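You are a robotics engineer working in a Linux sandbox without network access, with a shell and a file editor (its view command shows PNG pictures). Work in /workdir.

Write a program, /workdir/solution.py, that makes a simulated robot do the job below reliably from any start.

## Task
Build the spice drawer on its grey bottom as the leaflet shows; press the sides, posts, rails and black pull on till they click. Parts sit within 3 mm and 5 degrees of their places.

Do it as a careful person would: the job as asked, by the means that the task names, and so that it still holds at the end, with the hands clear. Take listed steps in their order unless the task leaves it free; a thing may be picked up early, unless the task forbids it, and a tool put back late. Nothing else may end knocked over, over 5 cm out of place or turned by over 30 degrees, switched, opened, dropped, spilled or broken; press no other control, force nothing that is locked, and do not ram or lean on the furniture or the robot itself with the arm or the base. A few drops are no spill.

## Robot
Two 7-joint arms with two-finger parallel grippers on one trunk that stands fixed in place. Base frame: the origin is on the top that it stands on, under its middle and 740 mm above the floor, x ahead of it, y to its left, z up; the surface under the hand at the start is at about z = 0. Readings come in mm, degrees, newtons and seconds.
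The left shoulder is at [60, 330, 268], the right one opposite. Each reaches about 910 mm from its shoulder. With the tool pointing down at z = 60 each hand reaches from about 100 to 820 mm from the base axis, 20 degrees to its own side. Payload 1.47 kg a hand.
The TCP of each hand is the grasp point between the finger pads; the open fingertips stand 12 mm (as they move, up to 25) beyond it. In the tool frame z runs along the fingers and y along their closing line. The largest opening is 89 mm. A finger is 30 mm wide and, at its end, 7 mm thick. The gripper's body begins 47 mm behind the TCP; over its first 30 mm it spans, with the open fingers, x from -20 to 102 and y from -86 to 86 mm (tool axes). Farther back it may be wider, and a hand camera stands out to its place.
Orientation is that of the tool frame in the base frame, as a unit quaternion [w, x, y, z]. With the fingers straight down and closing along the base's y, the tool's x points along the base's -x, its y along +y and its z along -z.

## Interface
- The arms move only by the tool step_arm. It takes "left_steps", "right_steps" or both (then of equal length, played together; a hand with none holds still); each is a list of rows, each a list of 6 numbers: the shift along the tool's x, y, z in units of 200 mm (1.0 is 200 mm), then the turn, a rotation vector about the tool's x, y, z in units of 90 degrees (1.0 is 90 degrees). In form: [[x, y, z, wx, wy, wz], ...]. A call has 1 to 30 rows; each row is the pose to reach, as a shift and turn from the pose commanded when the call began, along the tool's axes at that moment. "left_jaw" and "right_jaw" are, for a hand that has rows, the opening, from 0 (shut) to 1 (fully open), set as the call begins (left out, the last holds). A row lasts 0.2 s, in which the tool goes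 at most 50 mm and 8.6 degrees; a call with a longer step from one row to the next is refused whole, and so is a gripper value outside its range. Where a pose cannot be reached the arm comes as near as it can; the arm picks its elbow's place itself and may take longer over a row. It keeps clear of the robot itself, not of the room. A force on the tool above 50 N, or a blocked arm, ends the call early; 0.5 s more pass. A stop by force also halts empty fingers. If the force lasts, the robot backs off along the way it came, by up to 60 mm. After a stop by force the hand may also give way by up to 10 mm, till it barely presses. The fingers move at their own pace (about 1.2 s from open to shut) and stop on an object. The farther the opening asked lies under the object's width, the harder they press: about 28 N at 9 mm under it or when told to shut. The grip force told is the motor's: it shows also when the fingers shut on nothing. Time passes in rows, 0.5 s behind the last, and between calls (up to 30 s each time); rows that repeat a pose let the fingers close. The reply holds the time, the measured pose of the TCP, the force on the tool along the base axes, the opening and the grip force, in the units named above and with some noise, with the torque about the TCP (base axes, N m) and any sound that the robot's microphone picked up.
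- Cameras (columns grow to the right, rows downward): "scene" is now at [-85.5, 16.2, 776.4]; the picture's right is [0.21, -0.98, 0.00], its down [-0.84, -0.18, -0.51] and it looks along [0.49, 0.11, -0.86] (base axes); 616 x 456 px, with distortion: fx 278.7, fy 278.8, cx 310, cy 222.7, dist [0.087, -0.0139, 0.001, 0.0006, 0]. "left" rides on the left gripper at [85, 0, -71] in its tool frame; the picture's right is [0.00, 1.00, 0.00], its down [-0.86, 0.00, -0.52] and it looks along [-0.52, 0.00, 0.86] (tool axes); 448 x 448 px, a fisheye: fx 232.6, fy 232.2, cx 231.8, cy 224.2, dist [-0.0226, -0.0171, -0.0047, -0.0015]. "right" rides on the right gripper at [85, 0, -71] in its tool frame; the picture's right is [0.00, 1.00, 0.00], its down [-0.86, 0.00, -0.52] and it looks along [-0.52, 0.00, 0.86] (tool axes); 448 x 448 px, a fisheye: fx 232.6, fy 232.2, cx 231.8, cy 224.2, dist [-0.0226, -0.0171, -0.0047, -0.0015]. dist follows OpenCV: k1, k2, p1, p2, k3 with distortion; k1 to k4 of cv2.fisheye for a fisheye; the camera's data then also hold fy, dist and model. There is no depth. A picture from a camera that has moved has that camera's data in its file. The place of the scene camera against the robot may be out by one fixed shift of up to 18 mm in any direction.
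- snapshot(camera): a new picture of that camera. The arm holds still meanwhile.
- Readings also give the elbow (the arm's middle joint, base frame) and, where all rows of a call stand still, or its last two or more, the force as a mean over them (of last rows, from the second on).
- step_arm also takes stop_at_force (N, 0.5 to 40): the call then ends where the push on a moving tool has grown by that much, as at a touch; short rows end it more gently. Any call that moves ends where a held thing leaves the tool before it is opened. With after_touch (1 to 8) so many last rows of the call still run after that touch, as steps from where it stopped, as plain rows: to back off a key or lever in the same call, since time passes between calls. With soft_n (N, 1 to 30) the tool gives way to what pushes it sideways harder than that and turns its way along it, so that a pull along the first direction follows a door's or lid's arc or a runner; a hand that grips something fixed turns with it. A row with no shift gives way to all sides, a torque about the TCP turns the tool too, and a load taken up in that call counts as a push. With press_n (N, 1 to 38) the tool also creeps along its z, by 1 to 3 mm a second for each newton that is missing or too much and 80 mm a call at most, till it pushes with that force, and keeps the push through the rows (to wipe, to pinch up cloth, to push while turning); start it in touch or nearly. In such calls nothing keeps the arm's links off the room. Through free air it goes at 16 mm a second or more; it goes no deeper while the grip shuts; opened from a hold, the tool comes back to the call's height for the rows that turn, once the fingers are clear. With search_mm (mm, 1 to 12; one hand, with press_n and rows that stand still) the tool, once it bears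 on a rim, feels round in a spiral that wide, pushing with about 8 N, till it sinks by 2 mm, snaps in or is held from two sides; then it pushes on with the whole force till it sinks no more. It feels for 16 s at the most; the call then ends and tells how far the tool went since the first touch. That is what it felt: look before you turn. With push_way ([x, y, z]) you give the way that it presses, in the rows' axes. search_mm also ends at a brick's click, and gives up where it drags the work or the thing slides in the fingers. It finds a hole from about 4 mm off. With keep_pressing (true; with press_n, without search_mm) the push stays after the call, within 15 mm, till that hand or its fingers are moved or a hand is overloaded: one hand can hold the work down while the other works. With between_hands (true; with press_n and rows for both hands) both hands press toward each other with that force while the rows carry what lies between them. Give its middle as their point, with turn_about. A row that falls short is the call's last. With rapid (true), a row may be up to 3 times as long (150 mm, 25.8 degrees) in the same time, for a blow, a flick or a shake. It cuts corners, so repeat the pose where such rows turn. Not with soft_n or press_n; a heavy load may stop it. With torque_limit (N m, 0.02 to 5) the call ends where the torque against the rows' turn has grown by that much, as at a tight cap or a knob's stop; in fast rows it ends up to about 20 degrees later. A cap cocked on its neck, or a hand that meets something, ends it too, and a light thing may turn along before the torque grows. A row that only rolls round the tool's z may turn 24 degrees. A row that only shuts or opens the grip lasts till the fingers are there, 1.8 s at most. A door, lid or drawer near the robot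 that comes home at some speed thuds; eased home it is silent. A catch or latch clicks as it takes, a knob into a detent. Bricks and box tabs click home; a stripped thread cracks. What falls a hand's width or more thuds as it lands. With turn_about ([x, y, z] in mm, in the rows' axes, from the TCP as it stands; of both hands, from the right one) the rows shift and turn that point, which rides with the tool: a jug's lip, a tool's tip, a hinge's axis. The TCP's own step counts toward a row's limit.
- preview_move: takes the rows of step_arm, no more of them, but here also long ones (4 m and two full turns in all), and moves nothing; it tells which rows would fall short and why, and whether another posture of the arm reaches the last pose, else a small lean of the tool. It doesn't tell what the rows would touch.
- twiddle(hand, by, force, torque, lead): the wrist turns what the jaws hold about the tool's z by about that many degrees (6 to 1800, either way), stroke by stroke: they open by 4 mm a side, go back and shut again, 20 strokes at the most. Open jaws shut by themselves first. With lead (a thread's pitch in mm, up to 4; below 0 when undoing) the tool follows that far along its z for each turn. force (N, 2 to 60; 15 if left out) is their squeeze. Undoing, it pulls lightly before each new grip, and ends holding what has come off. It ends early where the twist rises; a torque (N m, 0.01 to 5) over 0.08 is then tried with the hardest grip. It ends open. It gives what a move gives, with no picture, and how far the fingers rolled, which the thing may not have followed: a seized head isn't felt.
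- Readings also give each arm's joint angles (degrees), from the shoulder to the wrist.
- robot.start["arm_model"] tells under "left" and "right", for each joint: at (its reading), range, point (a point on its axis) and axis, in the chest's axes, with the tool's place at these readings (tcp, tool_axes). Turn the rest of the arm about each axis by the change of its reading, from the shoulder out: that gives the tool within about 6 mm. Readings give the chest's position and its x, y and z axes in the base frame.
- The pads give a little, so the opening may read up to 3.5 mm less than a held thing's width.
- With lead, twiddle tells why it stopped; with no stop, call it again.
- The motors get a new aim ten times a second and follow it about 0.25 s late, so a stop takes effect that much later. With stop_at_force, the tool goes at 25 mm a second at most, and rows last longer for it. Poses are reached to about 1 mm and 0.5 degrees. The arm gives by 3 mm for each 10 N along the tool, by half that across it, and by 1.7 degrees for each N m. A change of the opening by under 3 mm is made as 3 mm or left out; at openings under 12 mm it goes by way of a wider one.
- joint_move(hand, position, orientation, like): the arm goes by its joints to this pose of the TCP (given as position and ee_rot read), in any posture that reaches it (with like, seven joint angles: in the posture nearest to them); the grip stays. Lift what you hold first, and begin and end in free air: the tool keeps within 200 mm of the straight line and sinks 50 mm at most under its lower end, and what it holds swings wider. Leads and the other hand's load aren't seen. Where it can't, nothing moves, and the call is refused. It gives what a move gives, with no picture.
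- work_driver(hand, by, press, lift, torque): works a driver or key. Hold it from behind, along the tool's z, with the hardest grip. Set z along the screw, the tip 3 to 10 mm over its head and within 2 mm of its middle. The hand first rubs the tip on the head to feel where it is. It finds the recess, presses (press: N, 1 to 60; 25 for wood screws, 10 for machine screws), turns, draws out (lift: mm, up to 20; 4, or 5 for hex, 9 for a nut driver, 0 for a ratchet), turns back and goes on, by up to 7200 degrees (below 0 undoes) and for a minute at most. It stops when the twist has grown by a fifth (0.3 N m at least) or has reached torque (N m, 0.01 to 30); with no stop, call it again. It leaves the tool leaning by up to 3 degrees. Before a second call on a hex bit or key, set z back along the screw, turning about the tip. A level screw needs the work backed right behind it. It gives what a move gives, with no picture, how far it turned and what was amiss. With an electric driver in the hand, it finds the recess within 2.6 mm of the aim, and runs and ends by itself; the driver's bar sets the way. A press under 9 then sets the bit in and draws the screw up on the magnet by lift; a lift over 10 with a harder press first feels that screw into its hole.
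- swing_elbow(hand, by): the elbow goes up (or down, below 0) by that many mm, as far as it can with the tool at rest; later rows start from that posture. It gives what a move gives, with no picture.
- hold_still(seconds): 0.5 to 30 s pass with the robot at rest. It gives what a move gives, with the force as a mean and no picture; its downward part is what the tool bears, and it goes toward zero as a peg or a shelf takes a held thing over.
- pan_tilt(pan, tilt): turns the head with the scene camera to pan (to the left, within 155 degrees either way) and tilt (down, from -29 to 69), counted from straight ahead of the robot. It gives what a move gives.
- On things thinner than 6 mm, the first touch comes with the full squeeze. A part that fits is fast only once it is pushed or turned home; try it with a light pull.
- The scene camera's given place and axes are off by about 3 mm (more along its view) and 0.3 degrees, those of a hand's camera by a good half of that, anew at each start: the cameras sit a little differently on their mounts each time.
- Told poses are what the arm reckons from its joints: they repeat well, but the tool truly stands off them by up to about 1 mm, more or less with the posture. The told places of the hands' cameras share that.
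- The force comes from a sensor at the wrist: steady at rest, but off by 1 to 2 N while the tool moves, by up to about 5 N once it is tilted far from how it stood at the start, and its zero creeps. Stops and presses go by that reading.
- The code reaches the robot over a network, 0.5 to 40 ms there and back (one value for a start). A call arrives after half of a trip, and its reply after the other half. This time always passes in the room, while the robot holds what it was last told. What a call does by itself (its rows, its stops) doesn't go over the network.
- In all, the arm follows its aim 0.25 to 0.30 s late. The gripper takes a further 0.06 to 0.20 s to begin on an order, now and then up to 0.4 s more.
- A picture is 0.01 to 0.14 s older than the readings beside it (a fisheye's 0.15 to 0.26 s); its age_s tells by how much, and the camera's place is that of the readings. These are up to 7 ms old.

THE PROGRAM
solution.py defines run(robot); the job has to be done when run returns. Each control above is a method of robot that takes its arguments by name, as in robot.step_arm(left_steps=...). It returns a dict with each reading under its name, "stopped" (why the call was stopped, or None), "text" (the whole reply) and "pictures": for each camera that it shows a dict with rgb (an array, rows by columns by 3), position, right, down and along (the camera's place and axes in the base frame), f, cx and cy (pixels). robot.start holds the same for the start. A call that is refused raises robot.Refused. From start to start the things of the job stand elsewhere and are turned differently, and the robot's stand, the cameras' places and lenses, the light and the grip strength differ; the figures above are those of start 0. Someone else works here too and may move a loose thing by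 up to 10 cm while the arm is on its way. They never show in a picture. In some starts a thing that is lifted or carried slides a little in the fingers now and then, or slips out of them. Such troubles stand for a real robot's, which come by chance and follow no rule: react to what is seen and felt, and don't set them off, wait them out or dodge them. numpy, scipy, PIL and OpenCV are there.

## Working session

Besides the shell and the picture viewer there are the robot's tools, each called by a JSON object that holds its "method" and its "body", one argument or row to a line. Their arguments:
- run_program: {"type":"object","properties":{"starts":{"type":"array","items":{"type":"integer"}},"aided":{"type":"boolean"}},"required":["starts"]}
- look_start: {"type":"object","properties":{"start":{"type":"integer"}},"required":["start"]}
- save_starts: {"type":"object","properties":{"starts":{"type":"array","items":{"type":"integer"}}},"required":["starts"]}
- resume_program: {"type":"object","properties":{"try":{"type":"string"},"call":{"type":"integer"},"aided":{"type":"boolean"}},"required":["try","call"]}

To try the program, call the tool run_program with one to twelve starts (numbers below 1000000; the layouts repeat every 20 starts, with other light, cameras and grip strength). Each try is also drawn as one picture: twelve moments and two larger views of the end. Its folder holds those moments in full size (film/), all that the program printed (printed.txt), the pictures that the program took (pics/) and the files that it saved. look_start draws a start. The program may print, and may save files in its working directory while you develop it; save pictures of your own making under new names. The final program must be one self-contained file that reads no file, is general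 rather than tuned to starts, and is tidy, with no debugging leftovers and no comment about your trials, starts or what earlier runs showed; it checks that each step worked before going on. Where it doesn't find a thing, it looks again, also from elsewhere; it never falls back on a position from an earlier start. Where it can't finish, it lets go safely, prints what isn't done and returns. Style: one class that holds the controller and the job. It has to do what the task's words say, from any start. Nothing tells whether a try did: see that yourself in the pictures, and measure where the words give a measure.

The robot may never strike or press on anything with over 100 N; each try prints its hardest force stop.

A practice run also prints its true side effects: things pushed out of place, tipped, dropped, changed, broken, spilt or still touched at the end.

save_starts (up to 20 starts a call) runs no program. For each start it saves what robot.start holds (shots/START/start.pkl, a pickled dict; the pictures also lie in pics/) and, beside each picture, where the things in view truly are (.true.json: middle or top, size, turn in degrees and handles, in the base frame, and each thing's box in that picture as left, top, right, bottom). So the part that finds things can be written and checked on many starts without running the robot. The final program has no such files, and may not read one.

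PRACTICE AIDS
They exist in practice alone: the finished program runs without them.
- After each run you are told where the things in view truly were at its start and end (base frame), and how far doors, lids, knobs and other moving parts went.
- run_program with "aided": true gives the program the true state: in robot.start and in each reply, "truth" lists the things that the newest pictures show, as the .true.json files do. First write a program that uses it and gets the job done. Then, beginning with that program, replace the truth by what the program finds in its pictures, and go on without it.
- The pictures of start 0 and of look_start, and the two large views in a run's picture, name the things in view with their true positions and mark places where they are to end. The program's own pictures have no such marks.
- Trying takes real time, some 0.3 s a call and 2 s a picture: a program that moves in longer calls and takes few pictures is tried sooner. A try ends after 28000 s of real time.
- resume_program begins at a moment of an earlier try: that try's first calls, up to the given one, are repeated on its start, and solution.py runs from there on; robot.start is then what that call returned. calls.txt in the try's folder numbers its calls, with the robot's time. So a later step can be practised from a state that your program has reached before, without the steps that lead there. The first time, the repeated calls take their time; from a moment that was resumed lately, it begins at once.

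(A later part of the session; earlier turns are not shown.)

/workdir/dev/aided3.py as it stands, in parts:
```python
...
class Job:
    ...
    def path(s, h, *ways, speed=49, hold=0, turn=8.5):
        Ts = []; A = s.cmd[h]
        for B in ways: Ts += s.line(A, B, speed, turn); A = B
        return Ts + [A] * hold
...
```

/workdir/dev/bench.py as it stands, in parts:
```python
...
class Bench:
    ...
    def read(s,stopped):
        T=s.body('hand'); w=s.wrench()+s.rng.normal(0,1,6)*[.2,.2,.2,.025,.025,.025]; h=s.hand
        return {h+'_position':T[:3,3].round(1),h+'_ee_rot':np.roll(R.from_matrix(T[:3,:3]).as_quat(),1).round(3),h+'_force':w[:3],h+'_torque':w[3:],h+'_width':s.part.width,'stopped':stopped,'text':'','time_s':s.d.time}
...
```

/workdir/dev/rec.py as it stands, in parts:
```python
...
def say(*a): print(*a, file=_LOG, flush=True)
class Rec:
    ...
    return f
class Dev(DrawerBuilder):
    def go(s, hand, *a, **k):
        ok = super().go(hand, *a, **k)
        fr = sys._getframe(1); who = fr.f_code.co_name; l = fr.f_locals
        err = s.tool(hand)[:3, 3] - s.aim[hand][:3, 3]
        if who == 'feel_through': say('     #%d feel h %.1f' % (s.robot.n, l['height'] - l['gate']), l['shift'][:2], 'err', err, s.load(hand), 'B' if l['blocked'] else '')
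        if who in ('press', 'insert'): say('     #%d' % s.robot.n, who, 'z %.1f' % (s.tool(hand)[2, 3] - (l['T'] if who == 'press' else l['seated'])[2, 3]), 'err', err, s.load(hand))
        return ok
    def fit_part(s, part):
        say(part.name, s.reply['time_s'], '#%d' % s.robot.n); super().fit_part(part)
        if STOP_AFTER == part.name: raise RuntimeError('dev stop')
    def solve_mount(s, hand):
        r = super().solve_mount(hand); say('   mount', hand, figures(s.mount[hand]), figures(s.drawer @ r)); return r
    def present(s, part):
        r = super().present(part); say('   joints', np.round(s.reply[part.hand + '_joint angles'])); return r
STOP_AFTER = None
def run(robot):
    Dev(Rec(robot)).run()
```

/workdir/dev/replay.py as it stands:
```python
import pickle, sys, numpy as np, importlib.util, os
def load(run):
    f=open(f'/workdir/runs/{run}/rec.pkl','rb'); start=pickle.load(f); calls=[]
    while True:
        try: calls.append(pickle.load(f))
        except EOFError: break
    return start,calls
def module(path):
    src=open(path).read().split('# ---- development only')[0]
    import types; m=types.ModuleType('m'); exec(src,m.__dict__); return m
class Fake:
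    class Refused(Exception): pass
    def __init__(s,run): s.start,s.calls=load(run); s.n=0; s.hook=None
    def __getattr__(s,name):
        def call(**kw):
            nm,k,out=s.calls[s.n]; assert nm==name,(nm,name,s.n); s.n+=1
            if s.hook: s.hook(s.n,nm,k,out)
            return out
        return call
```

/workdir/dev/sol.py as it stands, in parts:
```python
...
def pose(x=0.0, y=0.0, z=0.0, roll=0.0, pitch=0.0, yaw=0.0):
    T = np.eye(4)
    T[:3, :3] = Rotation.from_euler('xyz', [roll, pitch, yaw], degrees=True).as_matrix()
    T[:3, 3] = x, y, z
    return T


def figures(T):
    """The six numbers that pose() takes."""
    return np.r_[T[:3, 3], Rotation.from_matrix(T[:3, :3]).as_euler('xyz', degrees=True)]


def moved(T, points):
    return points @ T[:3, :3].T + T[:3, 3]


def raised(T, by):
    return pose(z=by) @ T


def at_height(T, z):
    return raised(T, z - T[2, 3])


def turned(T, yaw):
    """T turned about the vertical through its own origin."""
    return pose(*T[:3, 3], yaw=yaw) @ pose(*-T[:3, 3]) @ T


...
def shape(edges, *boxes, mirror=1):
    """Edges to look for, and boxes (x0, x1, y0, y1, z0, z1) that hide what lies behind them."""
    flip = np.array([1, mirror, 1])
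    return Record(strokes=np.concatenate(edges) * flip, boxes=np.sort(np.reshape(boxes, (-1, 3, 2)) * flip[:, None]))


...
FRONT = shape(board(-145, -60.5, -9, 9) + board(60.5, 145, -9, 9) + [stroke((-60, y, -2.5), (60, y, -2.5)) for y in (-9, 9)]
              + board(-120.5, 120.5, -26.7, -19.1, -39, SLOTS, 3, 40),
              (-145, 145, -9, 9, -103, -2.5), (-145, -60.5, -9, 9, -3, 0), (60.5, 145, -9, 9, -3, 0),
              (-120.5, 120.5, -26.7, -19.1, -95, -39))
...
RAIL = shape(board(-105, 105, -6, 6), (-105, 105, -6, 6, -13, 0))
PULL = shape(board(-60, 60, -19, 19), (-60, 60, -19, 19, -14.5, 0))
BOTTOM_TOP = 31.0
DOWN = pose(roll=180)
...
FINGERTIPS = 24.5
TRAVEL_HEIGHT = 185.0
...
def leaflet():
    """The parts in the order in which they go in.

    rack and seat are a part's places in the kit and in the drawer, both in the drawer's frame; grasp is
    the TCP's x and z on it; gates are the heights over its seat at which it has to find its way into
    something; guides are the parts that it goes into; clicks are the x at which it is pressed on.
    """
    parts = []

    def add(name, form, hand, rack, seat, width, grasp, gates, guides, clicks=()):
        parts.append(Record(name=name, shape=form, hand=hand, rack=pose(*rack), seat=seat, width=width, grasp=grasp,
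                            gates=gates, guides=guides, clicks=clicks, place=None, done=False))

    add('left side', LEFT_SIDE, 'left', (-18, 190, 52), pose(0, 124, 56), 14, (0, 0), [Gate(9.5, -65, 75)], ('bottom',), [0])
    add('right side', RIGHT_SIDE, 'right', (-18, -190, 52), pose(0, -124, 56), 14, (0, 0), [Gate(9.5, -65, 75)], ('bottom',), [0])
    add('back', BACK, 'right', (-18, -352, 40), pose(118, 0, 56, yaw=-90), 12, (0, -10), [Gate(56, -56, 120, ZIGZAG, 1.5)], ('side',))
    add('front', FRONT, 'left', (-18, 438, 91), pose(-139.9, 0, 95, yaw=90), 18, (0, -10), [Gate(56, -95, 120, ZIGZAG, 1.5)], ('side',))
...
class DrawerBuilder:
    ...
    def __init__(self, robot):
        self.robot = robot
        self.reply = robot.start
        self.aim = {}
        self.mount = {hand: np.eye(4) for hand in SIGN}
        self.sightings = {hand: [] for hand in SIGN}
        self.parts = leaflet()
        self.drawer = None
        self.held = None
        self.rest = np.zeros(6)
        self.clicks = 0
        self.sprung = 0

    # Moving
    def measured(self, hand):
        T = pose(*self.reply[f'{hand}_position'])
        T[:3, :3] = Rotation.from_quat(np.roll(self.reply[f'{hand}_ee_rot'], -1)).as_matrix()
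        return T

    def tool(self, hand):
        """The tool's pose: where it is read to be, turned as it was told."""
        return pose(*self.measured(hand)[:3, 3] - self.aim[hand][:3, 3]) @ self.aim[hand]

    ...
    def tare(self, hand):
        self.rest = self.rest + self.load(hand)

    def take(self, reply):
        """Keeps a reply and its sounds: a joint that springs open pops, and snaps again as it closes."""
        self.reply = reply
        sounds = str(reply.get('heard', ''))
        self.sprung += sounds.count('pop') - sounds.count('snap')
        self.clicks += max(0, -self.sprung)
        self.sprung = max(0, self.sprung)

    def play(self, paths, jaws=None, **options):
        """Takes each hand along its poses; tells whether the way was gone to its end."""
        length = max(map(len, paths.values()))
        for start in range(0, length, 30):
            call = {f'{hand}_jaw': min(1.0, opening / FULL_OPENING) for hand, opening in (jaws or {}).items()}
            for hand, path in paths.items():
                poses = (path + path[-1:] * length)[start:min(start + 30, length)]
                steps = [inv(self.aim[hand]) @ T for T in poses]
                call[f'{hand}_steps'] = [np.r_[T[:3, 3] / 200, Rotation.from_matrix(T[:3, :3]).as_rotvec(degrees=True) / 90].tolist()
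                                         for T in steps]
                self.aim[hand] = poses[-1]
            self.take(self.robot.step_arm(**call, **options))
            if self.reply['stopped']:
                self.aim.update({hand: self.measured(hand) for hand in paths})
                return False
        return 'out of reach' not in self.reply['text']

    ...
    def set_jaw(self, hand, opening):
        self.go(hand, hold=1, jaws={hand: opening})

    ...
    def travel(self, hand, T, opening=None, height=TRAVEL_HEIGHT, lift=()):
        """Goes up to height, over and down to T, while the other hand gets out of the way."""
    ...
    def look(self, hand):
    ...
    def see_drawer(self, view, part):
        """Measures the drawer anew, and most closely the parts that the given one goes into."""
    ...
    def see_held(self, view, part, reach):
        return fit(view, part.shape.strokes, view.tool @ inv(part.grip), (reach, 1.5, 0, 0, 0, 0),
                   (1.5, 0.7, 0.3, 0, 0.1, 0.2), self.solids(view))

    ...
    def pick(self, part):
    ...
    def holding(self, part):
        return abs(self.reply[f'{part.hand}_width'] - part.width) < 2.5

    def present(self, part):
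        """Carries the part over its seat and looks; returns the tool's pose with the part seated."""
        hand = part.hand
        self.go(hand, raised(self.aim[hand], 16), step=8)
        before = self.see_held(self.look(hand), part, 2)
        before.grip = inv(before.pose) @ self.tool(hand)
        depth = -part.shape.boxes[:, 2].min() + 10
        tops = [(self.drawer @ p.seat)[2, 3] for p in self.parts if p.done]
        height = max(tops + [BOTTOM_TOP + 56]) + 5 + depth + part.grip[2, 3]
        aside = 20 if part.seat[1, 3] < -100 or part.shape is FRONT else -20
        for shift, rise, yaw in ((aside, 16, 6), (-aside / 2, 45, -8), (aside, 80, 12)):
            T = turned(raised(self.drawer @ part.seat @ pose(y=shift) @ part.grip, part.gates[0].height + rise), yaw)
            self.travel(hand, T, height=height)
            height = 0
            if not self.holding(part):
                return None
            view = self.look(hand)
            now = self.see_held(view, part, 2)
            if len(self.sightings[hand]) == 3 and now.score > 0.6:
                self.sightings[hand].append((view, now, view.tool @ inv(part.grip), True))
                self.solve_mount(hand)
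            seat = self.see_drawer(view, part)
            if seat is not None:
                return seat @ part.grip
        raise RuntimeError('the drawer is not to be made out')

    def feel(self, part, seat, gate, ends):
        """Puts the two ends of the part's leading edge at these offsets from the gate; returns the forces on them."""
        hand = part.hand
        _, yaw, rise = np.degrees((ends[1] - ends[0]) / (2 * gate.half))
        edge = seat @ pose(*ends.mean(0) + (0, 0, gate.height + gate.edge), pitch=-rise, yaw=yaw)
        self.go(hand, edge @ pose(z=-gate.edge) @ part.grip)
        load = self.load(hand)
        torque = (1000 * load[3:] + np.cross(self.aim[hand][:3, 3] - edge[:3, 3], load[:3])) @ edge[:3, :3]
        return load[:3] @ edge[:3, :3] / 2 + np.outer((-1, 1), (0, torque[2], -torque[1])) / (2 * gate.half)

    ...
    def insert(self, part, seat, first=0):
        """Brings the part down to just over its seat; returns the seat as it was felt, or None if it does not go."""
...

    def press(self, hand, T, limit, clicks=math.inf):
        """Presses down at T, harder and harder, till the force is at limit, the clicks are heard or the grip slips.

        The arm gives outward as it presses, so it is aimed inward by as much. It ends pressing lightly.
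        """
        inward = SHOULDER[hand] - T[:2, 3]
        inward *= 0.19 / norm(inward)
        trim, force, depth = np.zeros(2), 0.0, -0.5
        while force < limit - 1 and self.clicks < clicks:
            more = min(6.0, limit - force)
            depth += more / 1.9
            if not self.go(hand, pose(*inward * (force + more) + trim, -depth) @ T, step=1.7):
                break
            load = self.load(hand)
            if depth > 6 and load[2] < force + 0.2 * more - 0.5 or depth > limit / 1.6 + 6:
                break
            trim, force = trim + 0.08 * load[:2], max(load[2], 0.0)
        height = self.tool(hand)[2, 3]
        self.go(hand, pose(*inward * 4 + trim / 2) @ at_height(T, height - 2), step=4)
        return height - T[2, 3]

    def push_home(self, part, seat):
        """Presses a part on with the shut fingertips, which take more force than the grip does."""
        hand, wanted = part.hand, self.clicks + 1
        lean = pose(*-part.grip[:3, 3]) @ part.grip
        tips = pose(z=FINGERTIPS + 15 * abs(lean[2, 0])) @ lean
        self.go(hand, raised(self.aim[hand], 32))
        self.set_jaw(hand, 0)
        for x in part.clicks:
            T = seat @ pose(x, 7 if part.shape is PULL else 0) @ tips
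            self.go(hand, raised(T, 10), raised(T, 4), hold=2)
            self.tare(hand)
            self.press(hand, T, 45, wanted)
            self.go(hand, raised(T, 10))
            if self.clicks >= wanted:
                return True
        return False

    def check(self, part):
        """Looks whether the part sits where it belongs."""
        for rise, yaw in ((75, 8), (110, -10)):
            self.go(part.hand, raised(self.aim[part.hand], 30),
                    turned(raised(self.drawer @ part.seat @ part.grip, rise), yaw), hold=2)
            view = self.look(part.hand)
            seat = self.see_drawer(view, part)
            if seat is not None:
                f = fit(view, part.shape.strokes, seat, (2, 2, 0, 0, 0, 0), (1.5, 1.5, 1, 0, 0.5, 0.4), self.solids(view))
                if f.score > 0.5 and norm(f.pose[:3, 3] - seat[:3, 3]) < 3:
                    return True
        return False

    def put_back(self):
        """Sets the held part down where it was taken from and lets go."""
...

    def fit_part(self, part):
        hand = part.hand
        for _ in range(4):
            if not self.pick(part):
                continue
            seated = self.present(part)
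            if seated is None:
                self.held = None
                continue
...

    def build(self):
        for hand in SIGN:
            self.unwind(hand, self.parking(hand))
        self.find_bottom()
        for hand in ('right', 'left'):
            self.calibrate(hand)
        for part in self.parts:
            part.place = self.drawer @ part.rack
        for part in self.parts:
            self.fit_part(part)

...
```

```bash
cd /workdir; cat dev/bench.py; ls runs; ls runs/013_start21 | head -20
```

```text
"""My own rough stand-in (compliant hand + box parts) to debug the feel logic offline."""
import sys, numpy as np, mujoco
from scipy.spatial.transform import Rotation as R
sys.path.insert(0,'/workdir/dev')
import sol
from sol import pose, inv, figures, raised
np.set_printoptions(precision=2,suppress=True,linewidth=170)
D=pose(373,120,31)
def box(x0,x1,y0,y1,z0,z1,extra=''):
    lo=np.minimum([x0,y0,z0],[x1,y1,z1])/1e3; hi=np.maximum([x0,y0,z0],[x1,y1,z1])/1e3
    return '<geom type="box" pos="%g %g %g" size="%g %g %g" %s/>'%(*(lo+hi)/2,*(hi-lo)/2,extra)
def comb(x0,x1,cuts,y0,y1,z0,z1):
    e=[x0]+[v for c in cuts for v in c]+[x1]
    return ''.join(box(a,b,y0,y1,z0,z1) for a,b in zip(e[::2],e[1::2]))
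S=sol.SLOTS
def geoms(n):
    if 'side' in n:
        m=1 if 'left' in n else -1
        return box(-130,130,-3*m,7*m,-56,0)+comb(-130,130,[(-121.2,-112.8),(111.7,124.3)],-7*m,-3*m,-56,0)
    if n=='back': return box(-120.5,120.5,-3,6,-56,0)+comb(-120.5,120.5,S,-6,-3,-56,0)
    if n=='front': return box(-145,145,-9,9,-103,0)+box(-120.5,120.5,-23.7,-19.1,-95,-39)+comb(-120.5,120.5,S,-26.7,-23.7,-95,-39)+box(-110,110,-19.1,-9,-95,-39)
    if 'oak' in n: return box(-115,115,-3,3,-45,-22.6)+comb(-115,115,[(x-3.4,x+3.4) for x in(-56,0,56)],-3,3,-22.6,0)
    if 'walnut' in n: return box(-116.5,116.5,-3,3,-22.4,0)+comb(-116.5,116.5,[(x-3.4,x+3.4) for x in(-58.5,0,58.5)],-3,3,-45,-22.4)
def pq(T): return 'pos="%g %g %g" quat="%g %g %g %g"'%(*T[:3,3]/1e3,*np.roll(R.from_matrix(T[:3,:3]).as_quat(),1))
class Bench:
    class Refused(Exception): pass
    def __init__(s,parts,k,grip,tool,rng,mu=.5,err=None):
        s.rng=rng; s.part=p=parts[k]; s.hand=p.hand; s.T0=tool; s.cmd=tool.copy(); s.pops=0
        x='<mujoco><option timestep="0.001" integrator="implicitfast" cone="elliptic" impratio="10" noslip_iterations="4"/><default><geom density="650" friction="%g .005 .0001" solref="0.004 1" solimp=".95 .99 .0005"/></default><worldbody>'%mu
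        x+='<body %s>%s</body>'%(pq(D),box(-130,130,-116.5,116.5,-16,0))
        act=''
        for i,q in enumerate(parts[:k]):
            T=D@q.seat
            if 'side' in q.name:
                x+='<body %s gravcomp="1"><joint name="s%d" type="hinge" axis="1 0 0" pos="0 0 -.056" damping=".05" armature=".0005"/>%s</body>'%(pq(T@pose(y=rng.normal(0,.05),z=.01)),i,geoms(q.name))
                act+='<position joint="s%d" kp="60" forcerange="-.13 .13"/>'%i
            else:
                x+='<body %s><freejoint/>%s</body>'%(pq(T@pose(rng.uniform(-.35,.35),rng.uniform(-.1,.1),.02)),geoms(q.name))
        x+='<body name="part" %s><freejoint/>%s</body>'%(pq(tool@inv(grip)),geoms(p.name))
        x+='<body name="hand" %s gravcomp="1"><inertial pos="0 0 0" mass="2" diaginertia=".02 .02 .02"/>'%pq(tool)
        hand=''
        for i,a in enumerate(('1 0 0','0 1 0','0 0 1')):
            x+='<joint name="t%d" type="slide" axis="%s" damping="300"/>'%(i,a); hand+='<position joint="t%d" kp="%g"/>'%(i,(6000,6000,3300)[i])
        for i,a in enumerate(('1 0 0','0 1 0','0 0 1')):
            x+='<joint name="r%d" type="hinge" axis="%s" damping="2"/>'%(i,a); hand+='<position joint="r%d" kp="33.7"/>'%i
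        for i,m in enumerate((1,-1)):
            x+='<body gravcomp="1"><joint name="f%d" type="slide" axis="0 %d 0" damping="200" armature="1"/>%s</body>'%(i,-m,box(-12,12,m*p.width/2,m*(p.width/2+7),-4,24,'priority="1" friction=".5 .005 .0001" solref=".006 1"'))
            hand+='<motor joint="f%d"/>'%i
        x+='</body></worldbody><equality><joint joint1="f0" joint2="f1" solref=".003 1"/></equality><actuator>%s%s</actuator></mujoco>'%(hand,act)
        s.m=mujoco.MjModel.from_xml_string(x); s.d=mujoco.MjData(s.m); s.d.ctrl[6:8]=28
        s.m.opt.gravity[2]=0; mujoco.mj_step(s.m,s.d,200); s.m.opt.gravity[2]=-9.81; mujoco.mj_step(s.m,s.d,300)
        s.e=s.draw(); s.sent=np.zeros(6); s.bias=np.eye(4) if err is None else err; s.start=s.read(None); s.calls=0
    def draw(s): return s.rng.normal(0,1,6)*[.3,.3,.3,.13,.13,.13]
    def body(s,n):
        b=s.d.body(n); T=np.eye(4); T[:3,:3]=b.xmat.reshape(3,3); T[:3,3]=b.xpos*1e3; return T
    def wrench(s):
        f=-s.d.actuator_force[:6]; return np.r_[s.T0[:3,:3]@f[:3],s.T0[:3,:3]@f[3:]]
    def read(s,stopped):
        T=s.body('hand'); w=s.wrench()+s.rng.normal(0,1,6)*[.2,.2,.2,.025,.025,.025]; h=s.hand
        return {h+'_position':T[:3,3].round(1),h+'_ee_rot':np.roll(R.from_matrix(T[:3,:3]).as_quat(),1).round(3),h+'_force':w[:3],h+'_torque':w[3:],h+'_width':s.part.width,'stopped':stopped,'text':'','time_s':s.d.time}
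    def step_arm(s,stop_at_force=None,**k):
        s.calls+=1; C=s.cmd.copy(); f0=s.wrench()[:3]; stopped=None; pop=False
        for row in k[s.hand+'_steps']:
            T=np.eye(4); T[:3,3]=np.array(row[:3])*200; T[:3,:3]=R.from_rotvec(np.array(row[3:])*90,degrees=True).as_matrix()
            s.cmd=C@T; L=inv(s.T0)@s.cmd
            q=np.r_[L[:3,3],R.from_matrix(L[:3,:3]).as_euler('XYZ',degrees=True)]
            go=np.abs(q-s.sent)>[.5,.5,.5,.12,.12,.12]
            if go.any(): s.e=np.where(s.rng.random(6)<.3,s.draw(),s.e)
            s.sent=np.where(go,q,s.sent)
            u=(s.sent+s.e)*np.r_[[1e-3]*3,[np.pi/180]*3]; a=s.d.ctrl[:6].copy()
            for i in range(1,11):
                s.d.ctrl[:6]=a+(u-a)*i/10; mujoco.mj_step(s.m,s.d,20)
                pop|=bool(np.abs(s.d.actuator_force[8:]).max()>.129)
                if stop_at_force and np.linalg.norm(s.wrench()[:3]-f0)>stop_at_force+1.5*np.abs(u-a).max()*1e3: stopped='force'; break
            if stopped: break
        if stopped:
            T=s.body('hand'); s.cmd=T; L=inv(s.T0)@T; s.sent=np.r_[L[:3,3],R.from_matrix(L[:3,:3]).as_euler('XYZ',degrees=True)]; s.d.ctrl[:6]=s.sent*np.r_[[1e-3]*3,[np.pi/180]*3]
        mujoco.mj_step(s.m,s.d,500); s.pops+=pop
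        return s.read(stopped)
def trial(k,seed,sig=(.6,.6,.4,.15,.15),verbose=False,mu=None,cls=None):
    rng=np.random.default_rng(seed); parts=sol.leaflet(); p=parts[k]
    p.grip=pose(p.grasp[0],0,p.grasp[1])@sol.DOWN
    e=rng.normal(0,1,5)*sig
    seat=D@p.seat@pose(0,e[1],e[2],yaw=e[4])
    true=pose(-e[0],pitch=e[3])@p.grip
    tool=raised(seat@pose(y=2.5*(k==3))@p.grip,p.gates[0].height+16)
    r=Bench(parts,k,true,tool,rng,mu=mu or rng.uniform(.3,.5))
    b=(cls or sol.DrawerBuilder)(r); b.parts=parts; b.aim[p.hand]=tool; b.held=p; b.drawer=D
    if verbose:
        print('err',e); feel=b.feel; g0=p.grip.copy()
        def tr(g): return np.delete((sol.moved(inv(D@p.seat)@r.body('part'),np.array([[-g.half,0,g.edge],[g.half,0,g.edge]]))-[[-g.half,0,g.edge+g.height],[g.half,0,g.edge+g.height]]).T.ravel(),1)
        def f(part,seat,g,ends):
            o=feel(part,seat,g,ends)
            print('  ',g.height,np.delete(ends.T.ravel(),1),'give',np.delete(o.T.ravel(),1),'true',tr(g),'creep %.2f'%figures(inv(r.body('hand')@inv(true))@r.body('part'))[4],'model %.2f'%figures(p.grip@inv(g0))[4]); return o
        b.feel=f
    for tries in range(3):
        found=b.insert(p,seat,tries%2)
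        if found is not None: break
        b.go(p.hand,sol.at_height(b.aim[p.hand],(seat@p.grip)[2,3]+p.gates[0].height+14),step=8)
    f=figures(inv(D@p.seat)@r.body('part')); creep=figures(inv(r.body('hand')@inv(true))@r.body('part'))[4]
    ok=found is not None and f[2]<5
    return ok,found is not None,r.calls,r.pops,creep,f[4],tries,e
if __name__=='__main__':
    from multiprocessing import Pool
    if sys.argv[1]=='v': print(trial(int(sys.argv[2]),int(sys.argv[3]),verbose=True)); sys.exit()
    n=int(sys.argv[2])
    for k in map(int,sys.argv[1].split(',')):
        with Pool(2) as P: out=P.starmap(trial,[(k,s) for s in range(n)])
        a=np.array([o[:7] for o in out],float)
        print(sol.leaflet()[k].name,'ok %d/%d'%(a[:,0].sum(),n),'false',int((a[:,1]>a[:,0]).sum()),'calls %.1f max %d'%(a[:,2].mean(),a[:,2].max()),'popped',int((a[:,3]>0).sum()),'creep %.2f max %.2f'%(np.abs(a[:,4]).mean(),np.abs(a[:,4]).max()),'tilt max %.2f'%np.abs(a[:,5]).max(),'retried',[i for i,o in enumerate(out) if o[6]],'bad',[i for i,o in enumerate(out) if not o[0]])
002_start1
003_start0
004_start0
005_start0
006_start0
007_start0
008_start0
009_start0
010_start12
010_start13
010_start2
010_start4
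011_start12
011_start13
012_start13
013_start21
calls.txt
dev.txt
film
film.png
pics
printed.txt
rec.pkl
solution.py
```

View /workdir/start0/pics/000_scene.png

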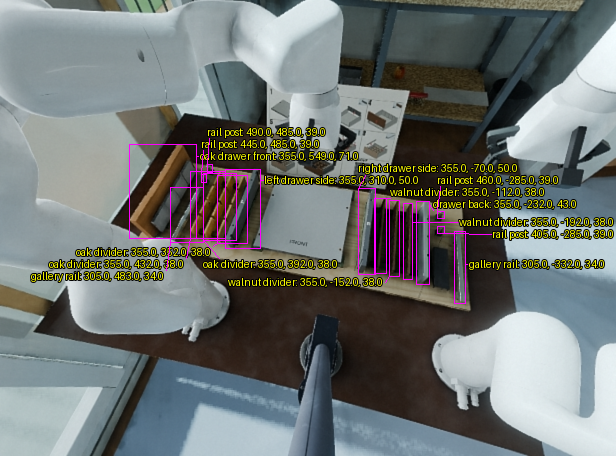

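```bash
cd /workdir; python - <<'E'
import sys; sys.path.insert(0,'dev')
from replay import *
s,c=load('013_start21')
for i,(n,k,o) in enumerate(c):
    if o.get('heard'): print(i+1,o['time_s'],repr(o['heard']))
print([k for k in c[50][2].keys()])
E
grep -h -i "heard" runs/011_start1*/printed.txt | head -30; cat runs/013_start21/printed.txt | tail -8
```

```text
40 57.3 'snap'
61 81.1 'snap'
78 100.4 'pop'
80 103.0 'snap'
81 103.7 'pop'
83 106.3 'snap'
112 138.8 'pop'
113 140.0 'snap'
114 141.1 'pop'
115 141.9 'snap'
150 175.0 'pop'
187 217.1 'pop'
['stopped', 'text', 'taken', 'pictures']
   heard snap 48.8
   heard snap 69.7
   heard pop 105.3
   heard snap 107.2
   heard pop 109.5
   heard snap 112.2
   heard pop, pop 181.0
   heard snap 182.3
   heard pop 202.7
   heard snap 203.8
   heard pop 218.6
   heard snap 220.5
   heard pop 222.6
   heard snap 240.5
   heard snap 257.1
   heard snap 277.7
   heard snap 299.8
   heard snap 321.0
   heard snap 419.5
   heard snap 48.6
   heard pop 49.4
   heard snap 50.6
   heard snap 69.1
   heard pop 69.9
   heard snap 71.0
   heard pop, pop 85.9
   heard snap, snap 87.2
left side: in
right side: in
back: in
Stopped: the front is not to be found.
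Not done: front, oak divider 1, oak divider 2, oak divider 3, walnut divider 1, walnut divider 2, walnut divider 3, post 1, post 2, post 3, post 4, left rail, right rail, pull
```

```bash
cd /workdir; cp dev/sol.py dev/sol_v1.py; python - <<'E'
import re
s=open('dev/sol.py').read()
s=s.replace('''    rack and seat are a part's places in the kit and in the drawer, both in the drawer's frame; grasp is
    the TCP's x and z on it; gates are the heights over its seat at which it has to find its way into
    something; guides are the parts that it goes into; clicks are the x at which it is pressed on.
''','''    rack and seat are a part's places in the kit and in the drawer, both in the drawer's frame; grasp is
    the TCP's x and z on it; guides are the parts that it goes into; clicks are the x at which it is pressed on.
    At a gate it has to find its way into something: it is then height over its seat, and its leading edge,
    at z = edge, reaches half to either side. rubs are the offsets at which the way in is felt for, and short
    is how far one end can keep off its wall.
''')
s=s.replace('''        self.clicks = 0
        self.sprung = 0
''','''        self.joints = 0
''')
a=s.index('    def take(self, reply):'); b=s.index('    def play(')
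s=s[:a]+'''    def take(self, reply):
        """Keeps a reply and counts the closed joints by ear: they snap as they close and pop as they open."""
        self.reply = reply
        sounds = str(reply.get('heard', ''))
        self.joints += sounds.count('snap') - sounds.count('pop')

'''+s[b:]
a=s.index('    def present(self, part):'); b=s.index('    def feel(')
s=s[:a]+'''    def present(self, part, height):
        """Carries the part over its seat at that height and looks; returns the seat, or None if the part is lost."""
        hand = part.hand
        aside = 20 if part.seat[1, 3] < -100 or part.shape is FRONT else -20
        for shift, rise, yaw in ((aside, 16, 6), (-aside / 2, 45, -8), (aside, 80, 12)):
            T = turned(raised(self.drawer @ part.seat @ pose(y=shift) @ part.grip, part.gates[0].height + rise), yaw)
            self.travel(hand, T, height=height)
            height = 0
            if not self.holding(part):
                return None
            view = self.look(hand)
            now = self.see_held(view, part, 2)
            if len(self.sightings[hand]) == 3 and now.score > 0.6:
                self.sightings[hand].append((view, now, view.tool @ inv(part.grip), True))
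                self.solve_mount(hand)
            seat = self.see_drawer(view, part)
            if seat is not None:
                return seat
        raise RuntimeError('the drawer is not to be made out')

'''+s[b:]
s=s.replace('def press(self, hand, T, limit, clicks=math.inf):','def press(self, hand, T, limit, joints=math.inf):')
s=s.replace("till the force is at limit, the clicks are heard or the grip slips","till the force is at limit, that many joints are closed or the grip slips")
s=s.replace('while force < limit - 1 and self.clicks < clicks:','while force < limit - 1 and self.joints < joints:')
a=s.index('    def push_home('); b=s.index('    def check(')
s=s[:a]+'''    def push_home(self, part, seat, joints):
        """Presses a part on with the shut fingertips, which take more force than the grip does."""
        hand = part.hand
        lean = pose(*-part.grip[:3, 3]) @ part.grip
        tips = pose(z=FINGERTIPS + 15 * abs(lean[2, 0])) @ lean
        self.set_jaw(hand, 0)
        for x in part.clicks:
            T = seat @ pose(x, 7 if part.shape is PULL else 0) @ tips
            self.go(hand, raised(T, 10), raised(T, 4), hold=2)
            self.tare(hand)
            self.press(hand, T, 45, joints)
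            self.go(hand, raised(T, 10))
            if self.joints >= joints:
                return

    def refasten(self, last):
        """Presses on what has not clicked or has sprung open again, beginning with the last part."""
        fastened = [part for part in self.parts if part.done and part.clicks]
        railed = [part.hand for part in fastened if part.shape is RAIL]
        bare = [part for part in fastened if part.shape in (RAIL, PULL) or part.hand not in railed]
        for part in sorted(bare, key=lambda p: (p is not last, p.hand != last.hand)):
            if self.joints < len(fastened):
                self.travel(part.hand, raised(self.drawer @ part.seat @ part.grip, 40), height=0 if part is last else TRAVEL_HEIGHT)
                self.push_home(part, part.place, len(fastened))
        return self.joints >= len(fastened)

'''+s[b:]
a=s.index('    def fit_part('); b=s.index('    def build(')
s=s[:a]+'''    def bring_in(self, part):
        """Takes the held part from its rack to just over its seat; returns the seat, or None if it does not get there."""
        hand = part.hand
        self.go(hand, raised(self.aim[hand], 16), step=8)
        self.see_held(self.look(hand), part, 2)
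        tops = [(self.drawer @ p.seat)[2, 3] for p in self.parts if p.done]
        height = max(tops + [BOTTOM_TOP + 56]) + 15 - part.shape.boxes[:, 2].min() + part.grip[2, 3]
        for attempt in range(4):
            seen = self.present(part, 0 if attempt else height)
            if seen is None:
                self.held = None
                return None
            seat = self.insert(part, seen, attempt % 2)
            if seat is not None:
                return seat
            self.go(hand, at_height(self.aim[hand], (seen @ part.grip)[2, 3] + part.gates[0].height + 14), step=8)
        self.put_back()
        return None

    def fit_part(self, part):
        hand = part.hand
        for _ in range(3):
            seat = self.bring_in(part) if self.pick(part) else None
            if seat is not None:
                break
        else:
            raise RuntimeError(f'the {part.name} does not go in')
        self.press(hand, seat @ part.grip, *((25, self.joints + 1) if part.clicks else (5,)))
        self.set_jaw(hand, part.width + 14)
        self.held, part.place, part.done = None, seat, True
        self.go(hand, raised(self.aim[hand], 40))
        if not (self.refasten(part) and self.check(part)):
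            part.done = False
            raise RuntimeError(f'the {part.name} does not sit right')
        print(f'{part.name}: in')

'''+s[b:]
s=s.replace('''            self.go(part.hand, raised(self.aim[part.hand], 30),
                    turned(raised(self.drawer @ part.seat @ part.grip, rise), yaw), hold=2)
''','''            self.travel(part.hand, turned(raised(self.drawer @ part.seat @ part.grip, rise), yaw), part.width + 14, height=0)
''')
s=s.replace("part.shape in (RAIL, PULL)","part.shape is RAIL or part.shape is PULL")
open('dev/sol.py','w').write(s)

r=open('dev/rec.py').read()
a=r.index('class Dev(')
r=r[:a]+'''class Dev(DrawerBuilder):
    def go(s, hand, *a, **k):
        ok = super().go(hand, *a, **k)
        fr = sys._getframe(1); who = fr.f_code.co_name; l = fr.f_locals
        if who == 'press' and 'height' not in l: say('     #%d press z %.1f' % (s.robot.n, s.tool(hand)[2, 3] - l['T'][2, 3]), s.load(hand)[:3].round(1))
        if who == 'insert': say('     #%d insert' % s.robot.n, 'err', figures(s.held.grip @ inv(s.aim[hand]) @ s.measured(hand) @ inv(s.held.grip)), s.load(hand)[:3].round(1))
        return ok
    def feel(s, part, seat, gate, ends):
        o = super().feel(part, seat, gate, ends)
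        M = inv(seat) @ s.measured(part.hand) @ inv(part.grip)
        e = moved(M, np.array([[-gate.half, 0, gate.edge], [gate.half, 0, gate.edge]])) - [[-gate.half, 0, gate.edge + gate.height], [gate.half, 0, gate.edge + gate.height]]
        f = lambda a: ' '.join('%4.1f' % v for v in a)
        say('     #%d g%g aim' % (s.robot.n, gate.height), f(np.delete(ends.T.ravel(), 1)), '| is', f(np.delete(e.T.ravel(), 1)), '| F', f(np.r_[o[:, 0].sum(), o.T.ravel()[2:]]))
        return o
    def fit_part(s, part):
        say(part.name, s.reply['time_s'], '#%d' % s.robot.n); super().fit_part(part)
        if STOP_AFTER == part.name: raise RuntimeError('dev stop')
    def solve_mount(s, hand):
        r = super().solve_mount(hand); say('   mount', hand, figures(s.mount[hand]), figures(s.drawer @ r)); return r
    def insert(s, part, seat, first=0):
        r = super().insert(part, seat, first); say('   felt', None if r is None else figures(inv(seat) @ r), 'grip', figures(part.grip @ DOWN)); return r
    def push_home(s, part, *a):
        say('   push_home', part.name); return super().push_home(part, *a)
STOP_AFTER = None
def run(robot):
    Dev(Rec(robot)).run()
'''
open('dev/rec.py','w').write(r)
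E
cat dev/sol.py dev/rec.py > solution.py; python -c "import solution"; rm -f dev.txt; sed -n '/def travel/,/# Seeing/p' dev/sol.py
```

```text
    def travel(self, hand, T, opening=None, height=TRAVEL_HEIGHT, lift=()):
        """Goes up to height, over and down to T, while the other hand gets out of the way."""
        other = OTHER[hand]
        if abs(self.aim[other][1, 3] - T[1, 3]) < 250 or self.aim[other][2, 3] < 100:
            self.play({other: self.way_home(other)})
        over = at_height(T, max(height, T[2, 3]))
        paths = {hand: self.route(hand, *lift, at_height(self.aim[hand], max(height, self.aim[hand][2, 3])), over, T, hold=2)}
        if norm(self.aim[other][:3, 3] - self.parking(other)[:3, 3]) > 30:
            paths[other] = self.way_home(other)
        if self.play(paths, None if opening is None else {hand: opening}):
            return
        self.aim[hand] = self.measured(hand) if self.reply['stopped'] else self.aim[hand]
        self.unwind(hand, raised(over, 50))
        if not self.go(hand, T, hold=2):
            raise RuntimeError(f'the {hand} hand cannot get to its place')

    # Seeing
```

{"method": "run_program", "body": {
  "starts": [22]
}}

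```text
start 22: the program ran to its end; ended at 134 s after 103 calls; force stops 0; side effects: none; picture: runs/014_start22/film.png
truly, at the start (base frame, mm): drawer back middle [305.0, -182.0, 43.0], turned 0.0 degrees; oak drawer front middle [305.0, 599.0, 71.0], turned 180.0 degrees; oak divider middle [305.0, 402.0, 38.0], turned 0.0 degrees; oak divider middle [305.0, 442.0, 38.0], turned 0.0 degrees; oak divider middle [305.0, 482.0, 38.0], turned 0.0 degrees; walnut divider middle [305.0, -62.0, 38.0], turned 0.0 degrees; walnut divider middle [305.0, -102.0, 38.0], turned 0.0 degrees; walnut divider middle [305.0, -142.0, 38.0], turned 0.0 degrees; left drawer side middle [305.0, 360.0, 50.0], turned -90.0 degrees; right drawer side middle [305.0, -20.0, 50.0], turned -90.0 degrees; rail post middle [395.0, 535.0, 39.0], turned -90.0 degrees; rail post middle [440.0, 535.0, 39.0], turned -90.0 degrees; rail post middle [355.0, -235.0, 39.0], turned -90.0 degrees; rail post middle [410.0, -235.0, 39.0], turned -90.0 degrees; gallery rail middle [255.0, 533.0, 34.0], turned -90.0 degrees; gallery rail middle [255.0, -282.0, 34.0], turned -90.0 degrees
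truly, at the end (base frame, mm): drawer back middle [441.0, 171.0, 59.0], turned -90.0 degrees; oak drawer front middle [305.0, 599.0, 71.0], turned 180.0 degrees; oak divider middle [305.0, 402.0, 38.0], turned 0.0 degrees; oak divider middle [305.0, 442.0, 38.0], turned 0.0 degrees; oak divider middle [305.0, 482.0, 38.0], turned 0.0 degrees; walnut divider middle [305.0, -62.0, 38.0], turned 0.0 degrees; walnut divider middle [305.0, -102.0, 38.0], turned 0.0 degrees; walnut divider middle [305.0, -142.0, 38.0], turned 0.0 degrees; left drawer side middle [323.0, 294.0, 54.0], turned -90.0 degrees; right drawer side middle [323.0, 46.0, 54.0], turned -90.0 degrees; rail post middle [395.0, 535.0, 39.0], turned -90.0 degrees; rail post middle [440.0, 535.0, 39.0], turned -90.0 degrees; rail post middle [355.0, -235.0, 39.0], turned -90.0 degrees; rail post middle [410.0, -235.0, 39.0], turned -90.0 degrees; gallery rail middle [255.0, 533.0, 34.0], turned -90.0 degrees; gallery rail middle [255.0, -282.0, 34.0], turned -90.0 degrees
left side: in
right side: in
Stopped: the back does not sit right.
Not done: back, front, oak divider 1, oak divider 2, oak divider 3, walnut divider 1, walnut divider 2, walnut divider 3, post 1, post 2, post 3, post 4, left rail, right rail, pull
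```

```bash
cd /workdir; cat runs/014_start22/dev.txt
```

```text
   fit find_bottom [-0.43 -0.03  0.14  0.24 -0.18 -0.05] 0.94 134
   fit find_bottom [-0.43 -0.02  0.13  0.25 -0.17 -3.04] 0.94 133
   fit find_bottom [-0.43 -0.05  0.13  0.23 -0.18  2.95] 0.94 134
   fit find_bottom [-5.34 -3.3  -1.86 -0.03  0.29  2.23] 0.52 129
   fit find_bottom [-4.38  2.07  1.94 -0.06 -0.01  2.66] 0.45 131
   fit find_bottom [-1.21  0.59  1.26 -0.08 -0.01 -2.86] 0.59 129
   fit find_bottom [ 1.93  3.28  0.79 -0.08  0.01  3.1 ] 0.58 138
   fit find_bottom [ 2.18  3.19  1.52  0.03 -0.15 -2.63] 0.57 131
   fit calibrate [ 4.44  2.03 -0.24  0.06 -0.59  0.18] 0.91 130
   fit calibrate [ 1.78 -1.8   0.07 -0.06 -0.03  0.23] 0.93 115
   fit calibrate [ 0.05  3.98 -0.53  0.31 -0.14  0.02] 0.92 115
   mount right [ 0.66  1.4   1.11 -0.32  0.03  0.02] [323.72 170.16  31.     0.     0.     0.1 ]
   fit calibrate [-0.02  0.01 -0.02  0.04 -0.35  0.03] 0.91 130
   fit calibrate [-0.16 -0.14  0.32  0.22 -0.01  0.07] 0.93 114
   fit calibrate [-0.36 -0.08 -0.31  0.03 -0.18 -0.12] 0.93 118
   mount right [ 0.75  1.3   1.07 -0.34  0.01  0.01] [323.71 170.17  31.     0.     0.     0.1 ]
   fit calibrate [-1.07 -1.35  0.41  0.15 -0.06 -0.13] 0.92 130
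   fit calibrate [-1.71  0.13  0.49  0.11 -0.22 -0.08] 0.96 114
   fit calibrate [ 0.66 -1.48 -0.11  0.07  0.08 -0.24] 0.95 114
   mount left [-2.03 -0.86 -0.23 -0.01  0.21  0.08] [323.37 169.59  31.     0.     0.    -0.01]
   fit calibrate [ 0.07  0.02  0.17  0.07 -0.06  0.02] 0.92 130
   fit calibrate [-0.2  -0.11  0.26  0.12 -0.05  0.07] 0.96 115
   fit calibrate [-0.17 -0.09 -0.34  0.05 -0.08 -0.08] 0.95 111
   mount left [-2.17 -0.87 -0.22 -0.01  0.23  0.09] [323.38 169.58  31.     0.     0.    -0.  ]
left side 35.4 #20
   fit <genexpr> [-0.12 -0.35  0.09  0.    0.   -0.05] 0.81 78
   fit see_held [-0.67 -0.77  0.14  0.   -0.02  0.01] 0.84 42
   fit see_held [-0.44 -0.58  0.13 -0.   -0.02 -0.2 ] 0.83 42
   mount left [-3.21 -0.89 -0.21 -0.01  0.47 -0.03] [323.39 169.55  31.     0.     0.     0.25]
   fit see_drawer [-0.06  0.69  0.6  -0.01 -0.    0.21] 0.94 51
   fit see_drawer [ 0.   -0.01  0.01 -0.    0.    0.  ] 0.94 53
     #30 insert err [-0.4   0.43  0.3  -0.11  0.11 -0.21] [ 0.3 -0.  -3.3]
     #31 g9.5 aim  0.0  0.0  0.0 -1.1 -1.1 | is -0.8  0.7  0.1 -0.8 -1.4 | F -0.2 -0.1  0.1 -0.1  0.5
     #32 g9.5 aim -0.0  0.0  0.0 -3.3 -3.3 | is -0.3  0.3 -0.6 -2.4 -2.4 | F  0.2 -0.2  0.1  0.6  0.4
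   felt [ 0.3  -0.3   0.    0.    0.    0.15] grip [-0.06  0.    0.71 -0.    0.    0.  ]
     #33 press z 0.4 [-0.3 -0.4  7. ]
     #34 press z 0.3 [-1.5  0.9 14.1]
      heard snap 51.2
     #35 press z -0.6 [-2.5  0.1 18.8]
   fit see_drawer [-0.04 -0.55  0.26 -0.03 -0.02  0.19] 0.85 173
   fit see_drawer [ 0.05 -0.27  0.01 -0.    0.    0.01] 0.90 69
   fit check [-0.17  0.25 -0.24  0.   -0.08 -0.03] 0.92 78
right side 55.9 #40
   fit <genexpr> [-0.4   0.27 -0.33  0.    0.    0.15] 0.78 78
   fit see_held [-0.14 -0.23  0.07  0.   -0.01 -0.05] 0.69 41
   fit see_held [ 0.13 -0.22  0.17 -0.   -0.02  0.08] 0.72 41
   mount right [ 0.58  1.31  1.08 -0.34  0.03  0.08] [323.26 169.72  31.     0.     0.     0.34]
   fit see_drawer [-0.2   0.37 -0.28 -0.   -0.   -0.25] 0.88 34
   fit see_drawer [ 0.  0. -0. -0.  0. -0.] 0.88 35
     #50 insert err [ 0.3  -0.4  -0.36 -0.23 -0.11  0.09] [-0.1  0.2  0.1]
     #51 g9.5 aim  0.0  0.0  0.0 -1.1 -1.1 | is  0.2 -0.8 -0.4 -1.4 -1.4 | F -1.0 -0.1 -0.1  0.4 -0.1
     #52 g9.5 aim -0.2  0.0  0.0 -3.3 -3.3 | is  0.1 -1.1 -1.0 -3.2 -3.2 | F -0.2  0.1  0.1  0.5 -0.3
   felt [-0.49  0.28  0.    0.    0.   -0.06] grip [ 0.42  0.   -0.37 -0.    0.    0.  ]
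     #53 press z 1.3 [-0.8 -1.8  8.9]
     #54 press z 1.2 [-1.5 -1.4 15.3]
      heard snap 73.6
     #55 press z 0.1 [-0.5 -2.  19.6]
   fit see_drawer [-0.14  0.15 -0.19 -0.01 -0.    0.04] 0.80 133
   fit see_drawer [ 0.04  0.   -0.01 -0.    0.    0.  ] 0.86 28
   fit check [ 0.46 -0.34 -1.33  0.    0.13 -0.04] 0.82 53
back 78.3 #60
   fit <genexpr> [-0.32  0.8  -0.3   0.    0.    0.22] 0.64 62
   fit see_held [-0.1   0.66  0.2  -0.   -0.03  0.06] 0.84 34
   fit see_held [-0.02  0.75 -0.03 -0.    0.01  0.07] 0.75 34
   fit see_drawer [ 0.61  0.03  0.23  0.01 -0.   -0.03] 0.83 67
   fit see_drawer [-0.2   0.01 -0.01  0.    0.   -0.01] 0.80 28
     #70 insert err [ 0.67  0.85 -0.22  0.    0.16  0.01] [-0.2 -0.   1.8]
     #71 g56 aim  1.5  0.0  0.0 -1.1  6.0 | is  1.6  0.5  0.5 -0.5  6.3 | F  0.1  0.2  0.3  0.2 -0.0
     #72 g56 aim  1.5  0.0  0.0 -3.3  6.0 | is  2.1  0.4  0.5 -3.8  5.7 | F  0.3  0.0  0.0  0.3 -0.2
     #73 g56 aim  0.0  0.0  0.0 -3.3  6.0 | is  1.0  0.2  1.0 -3.8  6.0 | F  0.5 -0.0  0.1  0.6 -0.1
     #74 g56 aim -0.6  0.0  0.0 -3.3  6.0 | is  0.8  0.2  1.0 -3.6  6.2 | F  2.6 -0.3  0.1  1.6  0.1
      heard pop 94.6
     #75 g56 aim -0.6  0.0  0.0 -3.3 -1.1 | is -0.3  0.3  0.3 -4.1 -1.0 | F  0.3  0.1  0.1  0.2  0.3
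     #76 g56 aim -0.8  0.0  0.0 -3.3 -3.3 | is -0.0  0.1  0.2 -3.6 -3.3 | F  0.6  0.3  0.2  0.4  0.0
     #77 insert err [ 0.24  0.13 -0.32  0.08 -0.08  0.02] [ 0.2 -0.4  0.3]
   felt [-0.61 -0.59  0.    0.    0.   -0.01] grip [  0.75   0.   -10.5   -0.     0.     0.  ]
     #78 press z -0.2 [-0.7  0.4  4.6]
   push_home right side
     #85 press z 0.3 [-2.3 -3.1  8.5]
     #86 press z 0.3 [-1.2 -2.  13.5]
     #87 press z 0.3 [-1.7 -1.9 19.9]
     #88 press z 0.3 [-2.4 -2.3 26.4]
     #89 press z 0.2 [-3.3 -4.1 33.4]
     #90 press z 0.2 [-4.3 -5.  41.8]
     #91 press z 0.2 [-2.6 -2.6 42.1]
     #92 press z 0.2 [-4.5 -4.3 47.4]
   push_home left side
     #99 press z -0.8 [-1.4  0.7  4.3]
      heard snap 130.7
     #100 press z -0.8 [-3.1 -0.6 11.6]
      heard pop 132.2
```

```bash
cd /workdir; cat > dev/show.py <<'E'
import sys; sys.path.insert(0,'/workdir/dev')
from replay import *
from scipy.spatial.transform import Rotation as R
np.set_printoptions(precision=2, suppress=True, linewidth=170)
s,c=load(sys.argv[1]); h=sys.argv[2]
for i in range(int(sys.argv[3]),int(sys.argv[4])+1):
    n,k,o=c[i-1]
    if n=='snapshot': print(i,'snap'); continue
    st=k.get(h+'_steps')
    print(i,o['time_s'],len(st) if st else n,np.array(st[-1][:3])*200 if st else '',o[h+'_position'],'F',o[h+'_force'],'T',o[h+'_torque'],'w',o[h+'_width'],o.get('heard',''),o['stopped'] or '')
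E
python dev/show.py 014_start22 left 96 103;  python dev/show.py 014_start22 right 72 82; python dev/show.py 014_start22 left 33 37
```

```text
96 125.8 11 [-16.86 255.46 152.29] [322.8, 294.4, 126.9] F [0.3, 0.3, 0.1] T [-0.03, 0.04, 0.0] w 27.6  
97 127.2 1 [0. 0. 0.] [322.8, 294.5, 128.0] F [0.4, 0.2, 0.2] T [-0.02, 0.06, 0.01] w 0.0  
98 128.5 4 [ 0.02  0.29 11.62] [322.8, 294.5, 116.4] F [0.2, 0.4, 0.3] T [-0.05, 0.03, 0.01] w 0.0  
99 129.8 4 [-1.13 -0.16  6.66] [322.3, 294.4, 111.3] F [-1.1, 1.0, 4.5] T [-0.01, 0.07, 0.02] w 0.0  
100 130.7 2 [-0.93 -0.18  3.16] [322.3, 294.4, 111.3] F [-2.8, -0.3, 11.8] T [-0.01, 0.18, 0.01] w 0.0 snap 
101 131.5 1 [ 1.12  0.22 -3.03] [322.4, 294.3, 111.4] F [-2.1, 0.8, 5.7] T [-0.01, 0.07, -0.01] w 0.0  
102 132.2 1 [  0.93   0.12 -12.79] [322.7, 293.7, 121.7] F [0.5, 0.0, 0.2] T [0.01, 0.06, 0.01] w 0.0 pop 
103 134.5 8 [  18.43 -256.18 -157.91] [338.9, 551.2, 279.9] F [0.6, 0.1, 0.0] T [-0.01, 0.08, 0.0] w 0.0  
72 92.2 1 [-0.43 -0.    1.1 ] [441.2, 170.1, 133.7] F [0.1, -0.1, -1.3] T [0.02, 0.03, 0.01] w 12.0  
73 93.1 1 [-1.52 -0.   -0.06] [441.4, 171.3, 133.8] F [0.1, -0.3, -0.9] T [0.04, 0.05, 0.03] w 12.0  
74 93.8 1 [-0.6  -0.   -0.02] [441.4, 171.5, 134.0] F [-0.2, -2.4, 0.3] T [0.03, 0.07, 0.05] w 12.0  
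75 94.6 1 [1.21 0.   3.59] [441.1, 171.2, 130.2] F [0.2, -0.1, -1.0] T [-0.05, 0.05, 0.01] w 12.0 pop 
76 95.3 1 [ 0.25 -0.    1.11] [440.8, 170.4, 129.3] F [0.5, -0.4, -1.0] T [-0.01, 0.08, 0.0] w 12.0  
77 98.0 11 [ 0.62 -0.01 50.2 ] [440.9, 170.2, 78.9] F [0.2, -0.2, -1.1] T [-0.02, 0.01, -0.01] w 12.0  
78 99.2 3 [0.75 0.58 4.63] [441.0, 170.1, 76.5] F [-0.7, 0.6, 3.2] T [-0.12, 0.07, -0.01] w 12.0  
79 99.9 1 [-0.17 -0.09  0.09] [441.0, 170.1, 76.5] F [-0.6, 0.6, 3.1] T [-0.1, 0.08, -0.01] w 12.0  
80 101.4 1 [-0.  0.  0.] [440.9, 170.0, 76.4] F [0.2, -0.1, 0.1] T [0.03, 0.04, 0.01] w 26.4  
81 102.2 1 [ -0.   0. -40.] [440.3, 170.1, 114.1] F [-0.2, 0.1, -0.5] T [-0.01, -0.01, 0.01] w 26.4  
82 106.8 17 [123.31 116.26 -12.13] [324.2, 46.7, 127.4] F [0.4, 0.0, 0.0] T [0.0, 0.07, 0.0] w 26.4  
33 49.0 6 [-1.07 -0.16  8.86] [322.8, 294.0, 88.7] F [0.0, -0.4, 3.7] T [-0.04, 0.06, -0.12] w 14.0  
34 50.1 3 [-1.34 -0.16  3.16] [323.1, 293.8, 88.6] F [-1.2, 0.9, 10.8] T [0.03, 0.19, -0.13] w 14.0  
35 51.2 3 [-1.45 -0.27  3.16] [322.7, 293.8, 87.7] F [-2.2, 0.1, 15.5] T [0.02, 0.27, -0.12] w 14.0 snap 
36 52.1 2 [ 3.    0.45 -6.37] [322.7, 293.7, 87.7] F [0.5, 2.5, 2.6] T [-0.01, -0.02, -0.14] w 14.0  
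37 53.7 1 [0. 0. 0.] [322.5, 293.7, 87.7] F [0.0, -0.1, 0.3] T [0.02, 0.0, 0.0] w 27.6  
```

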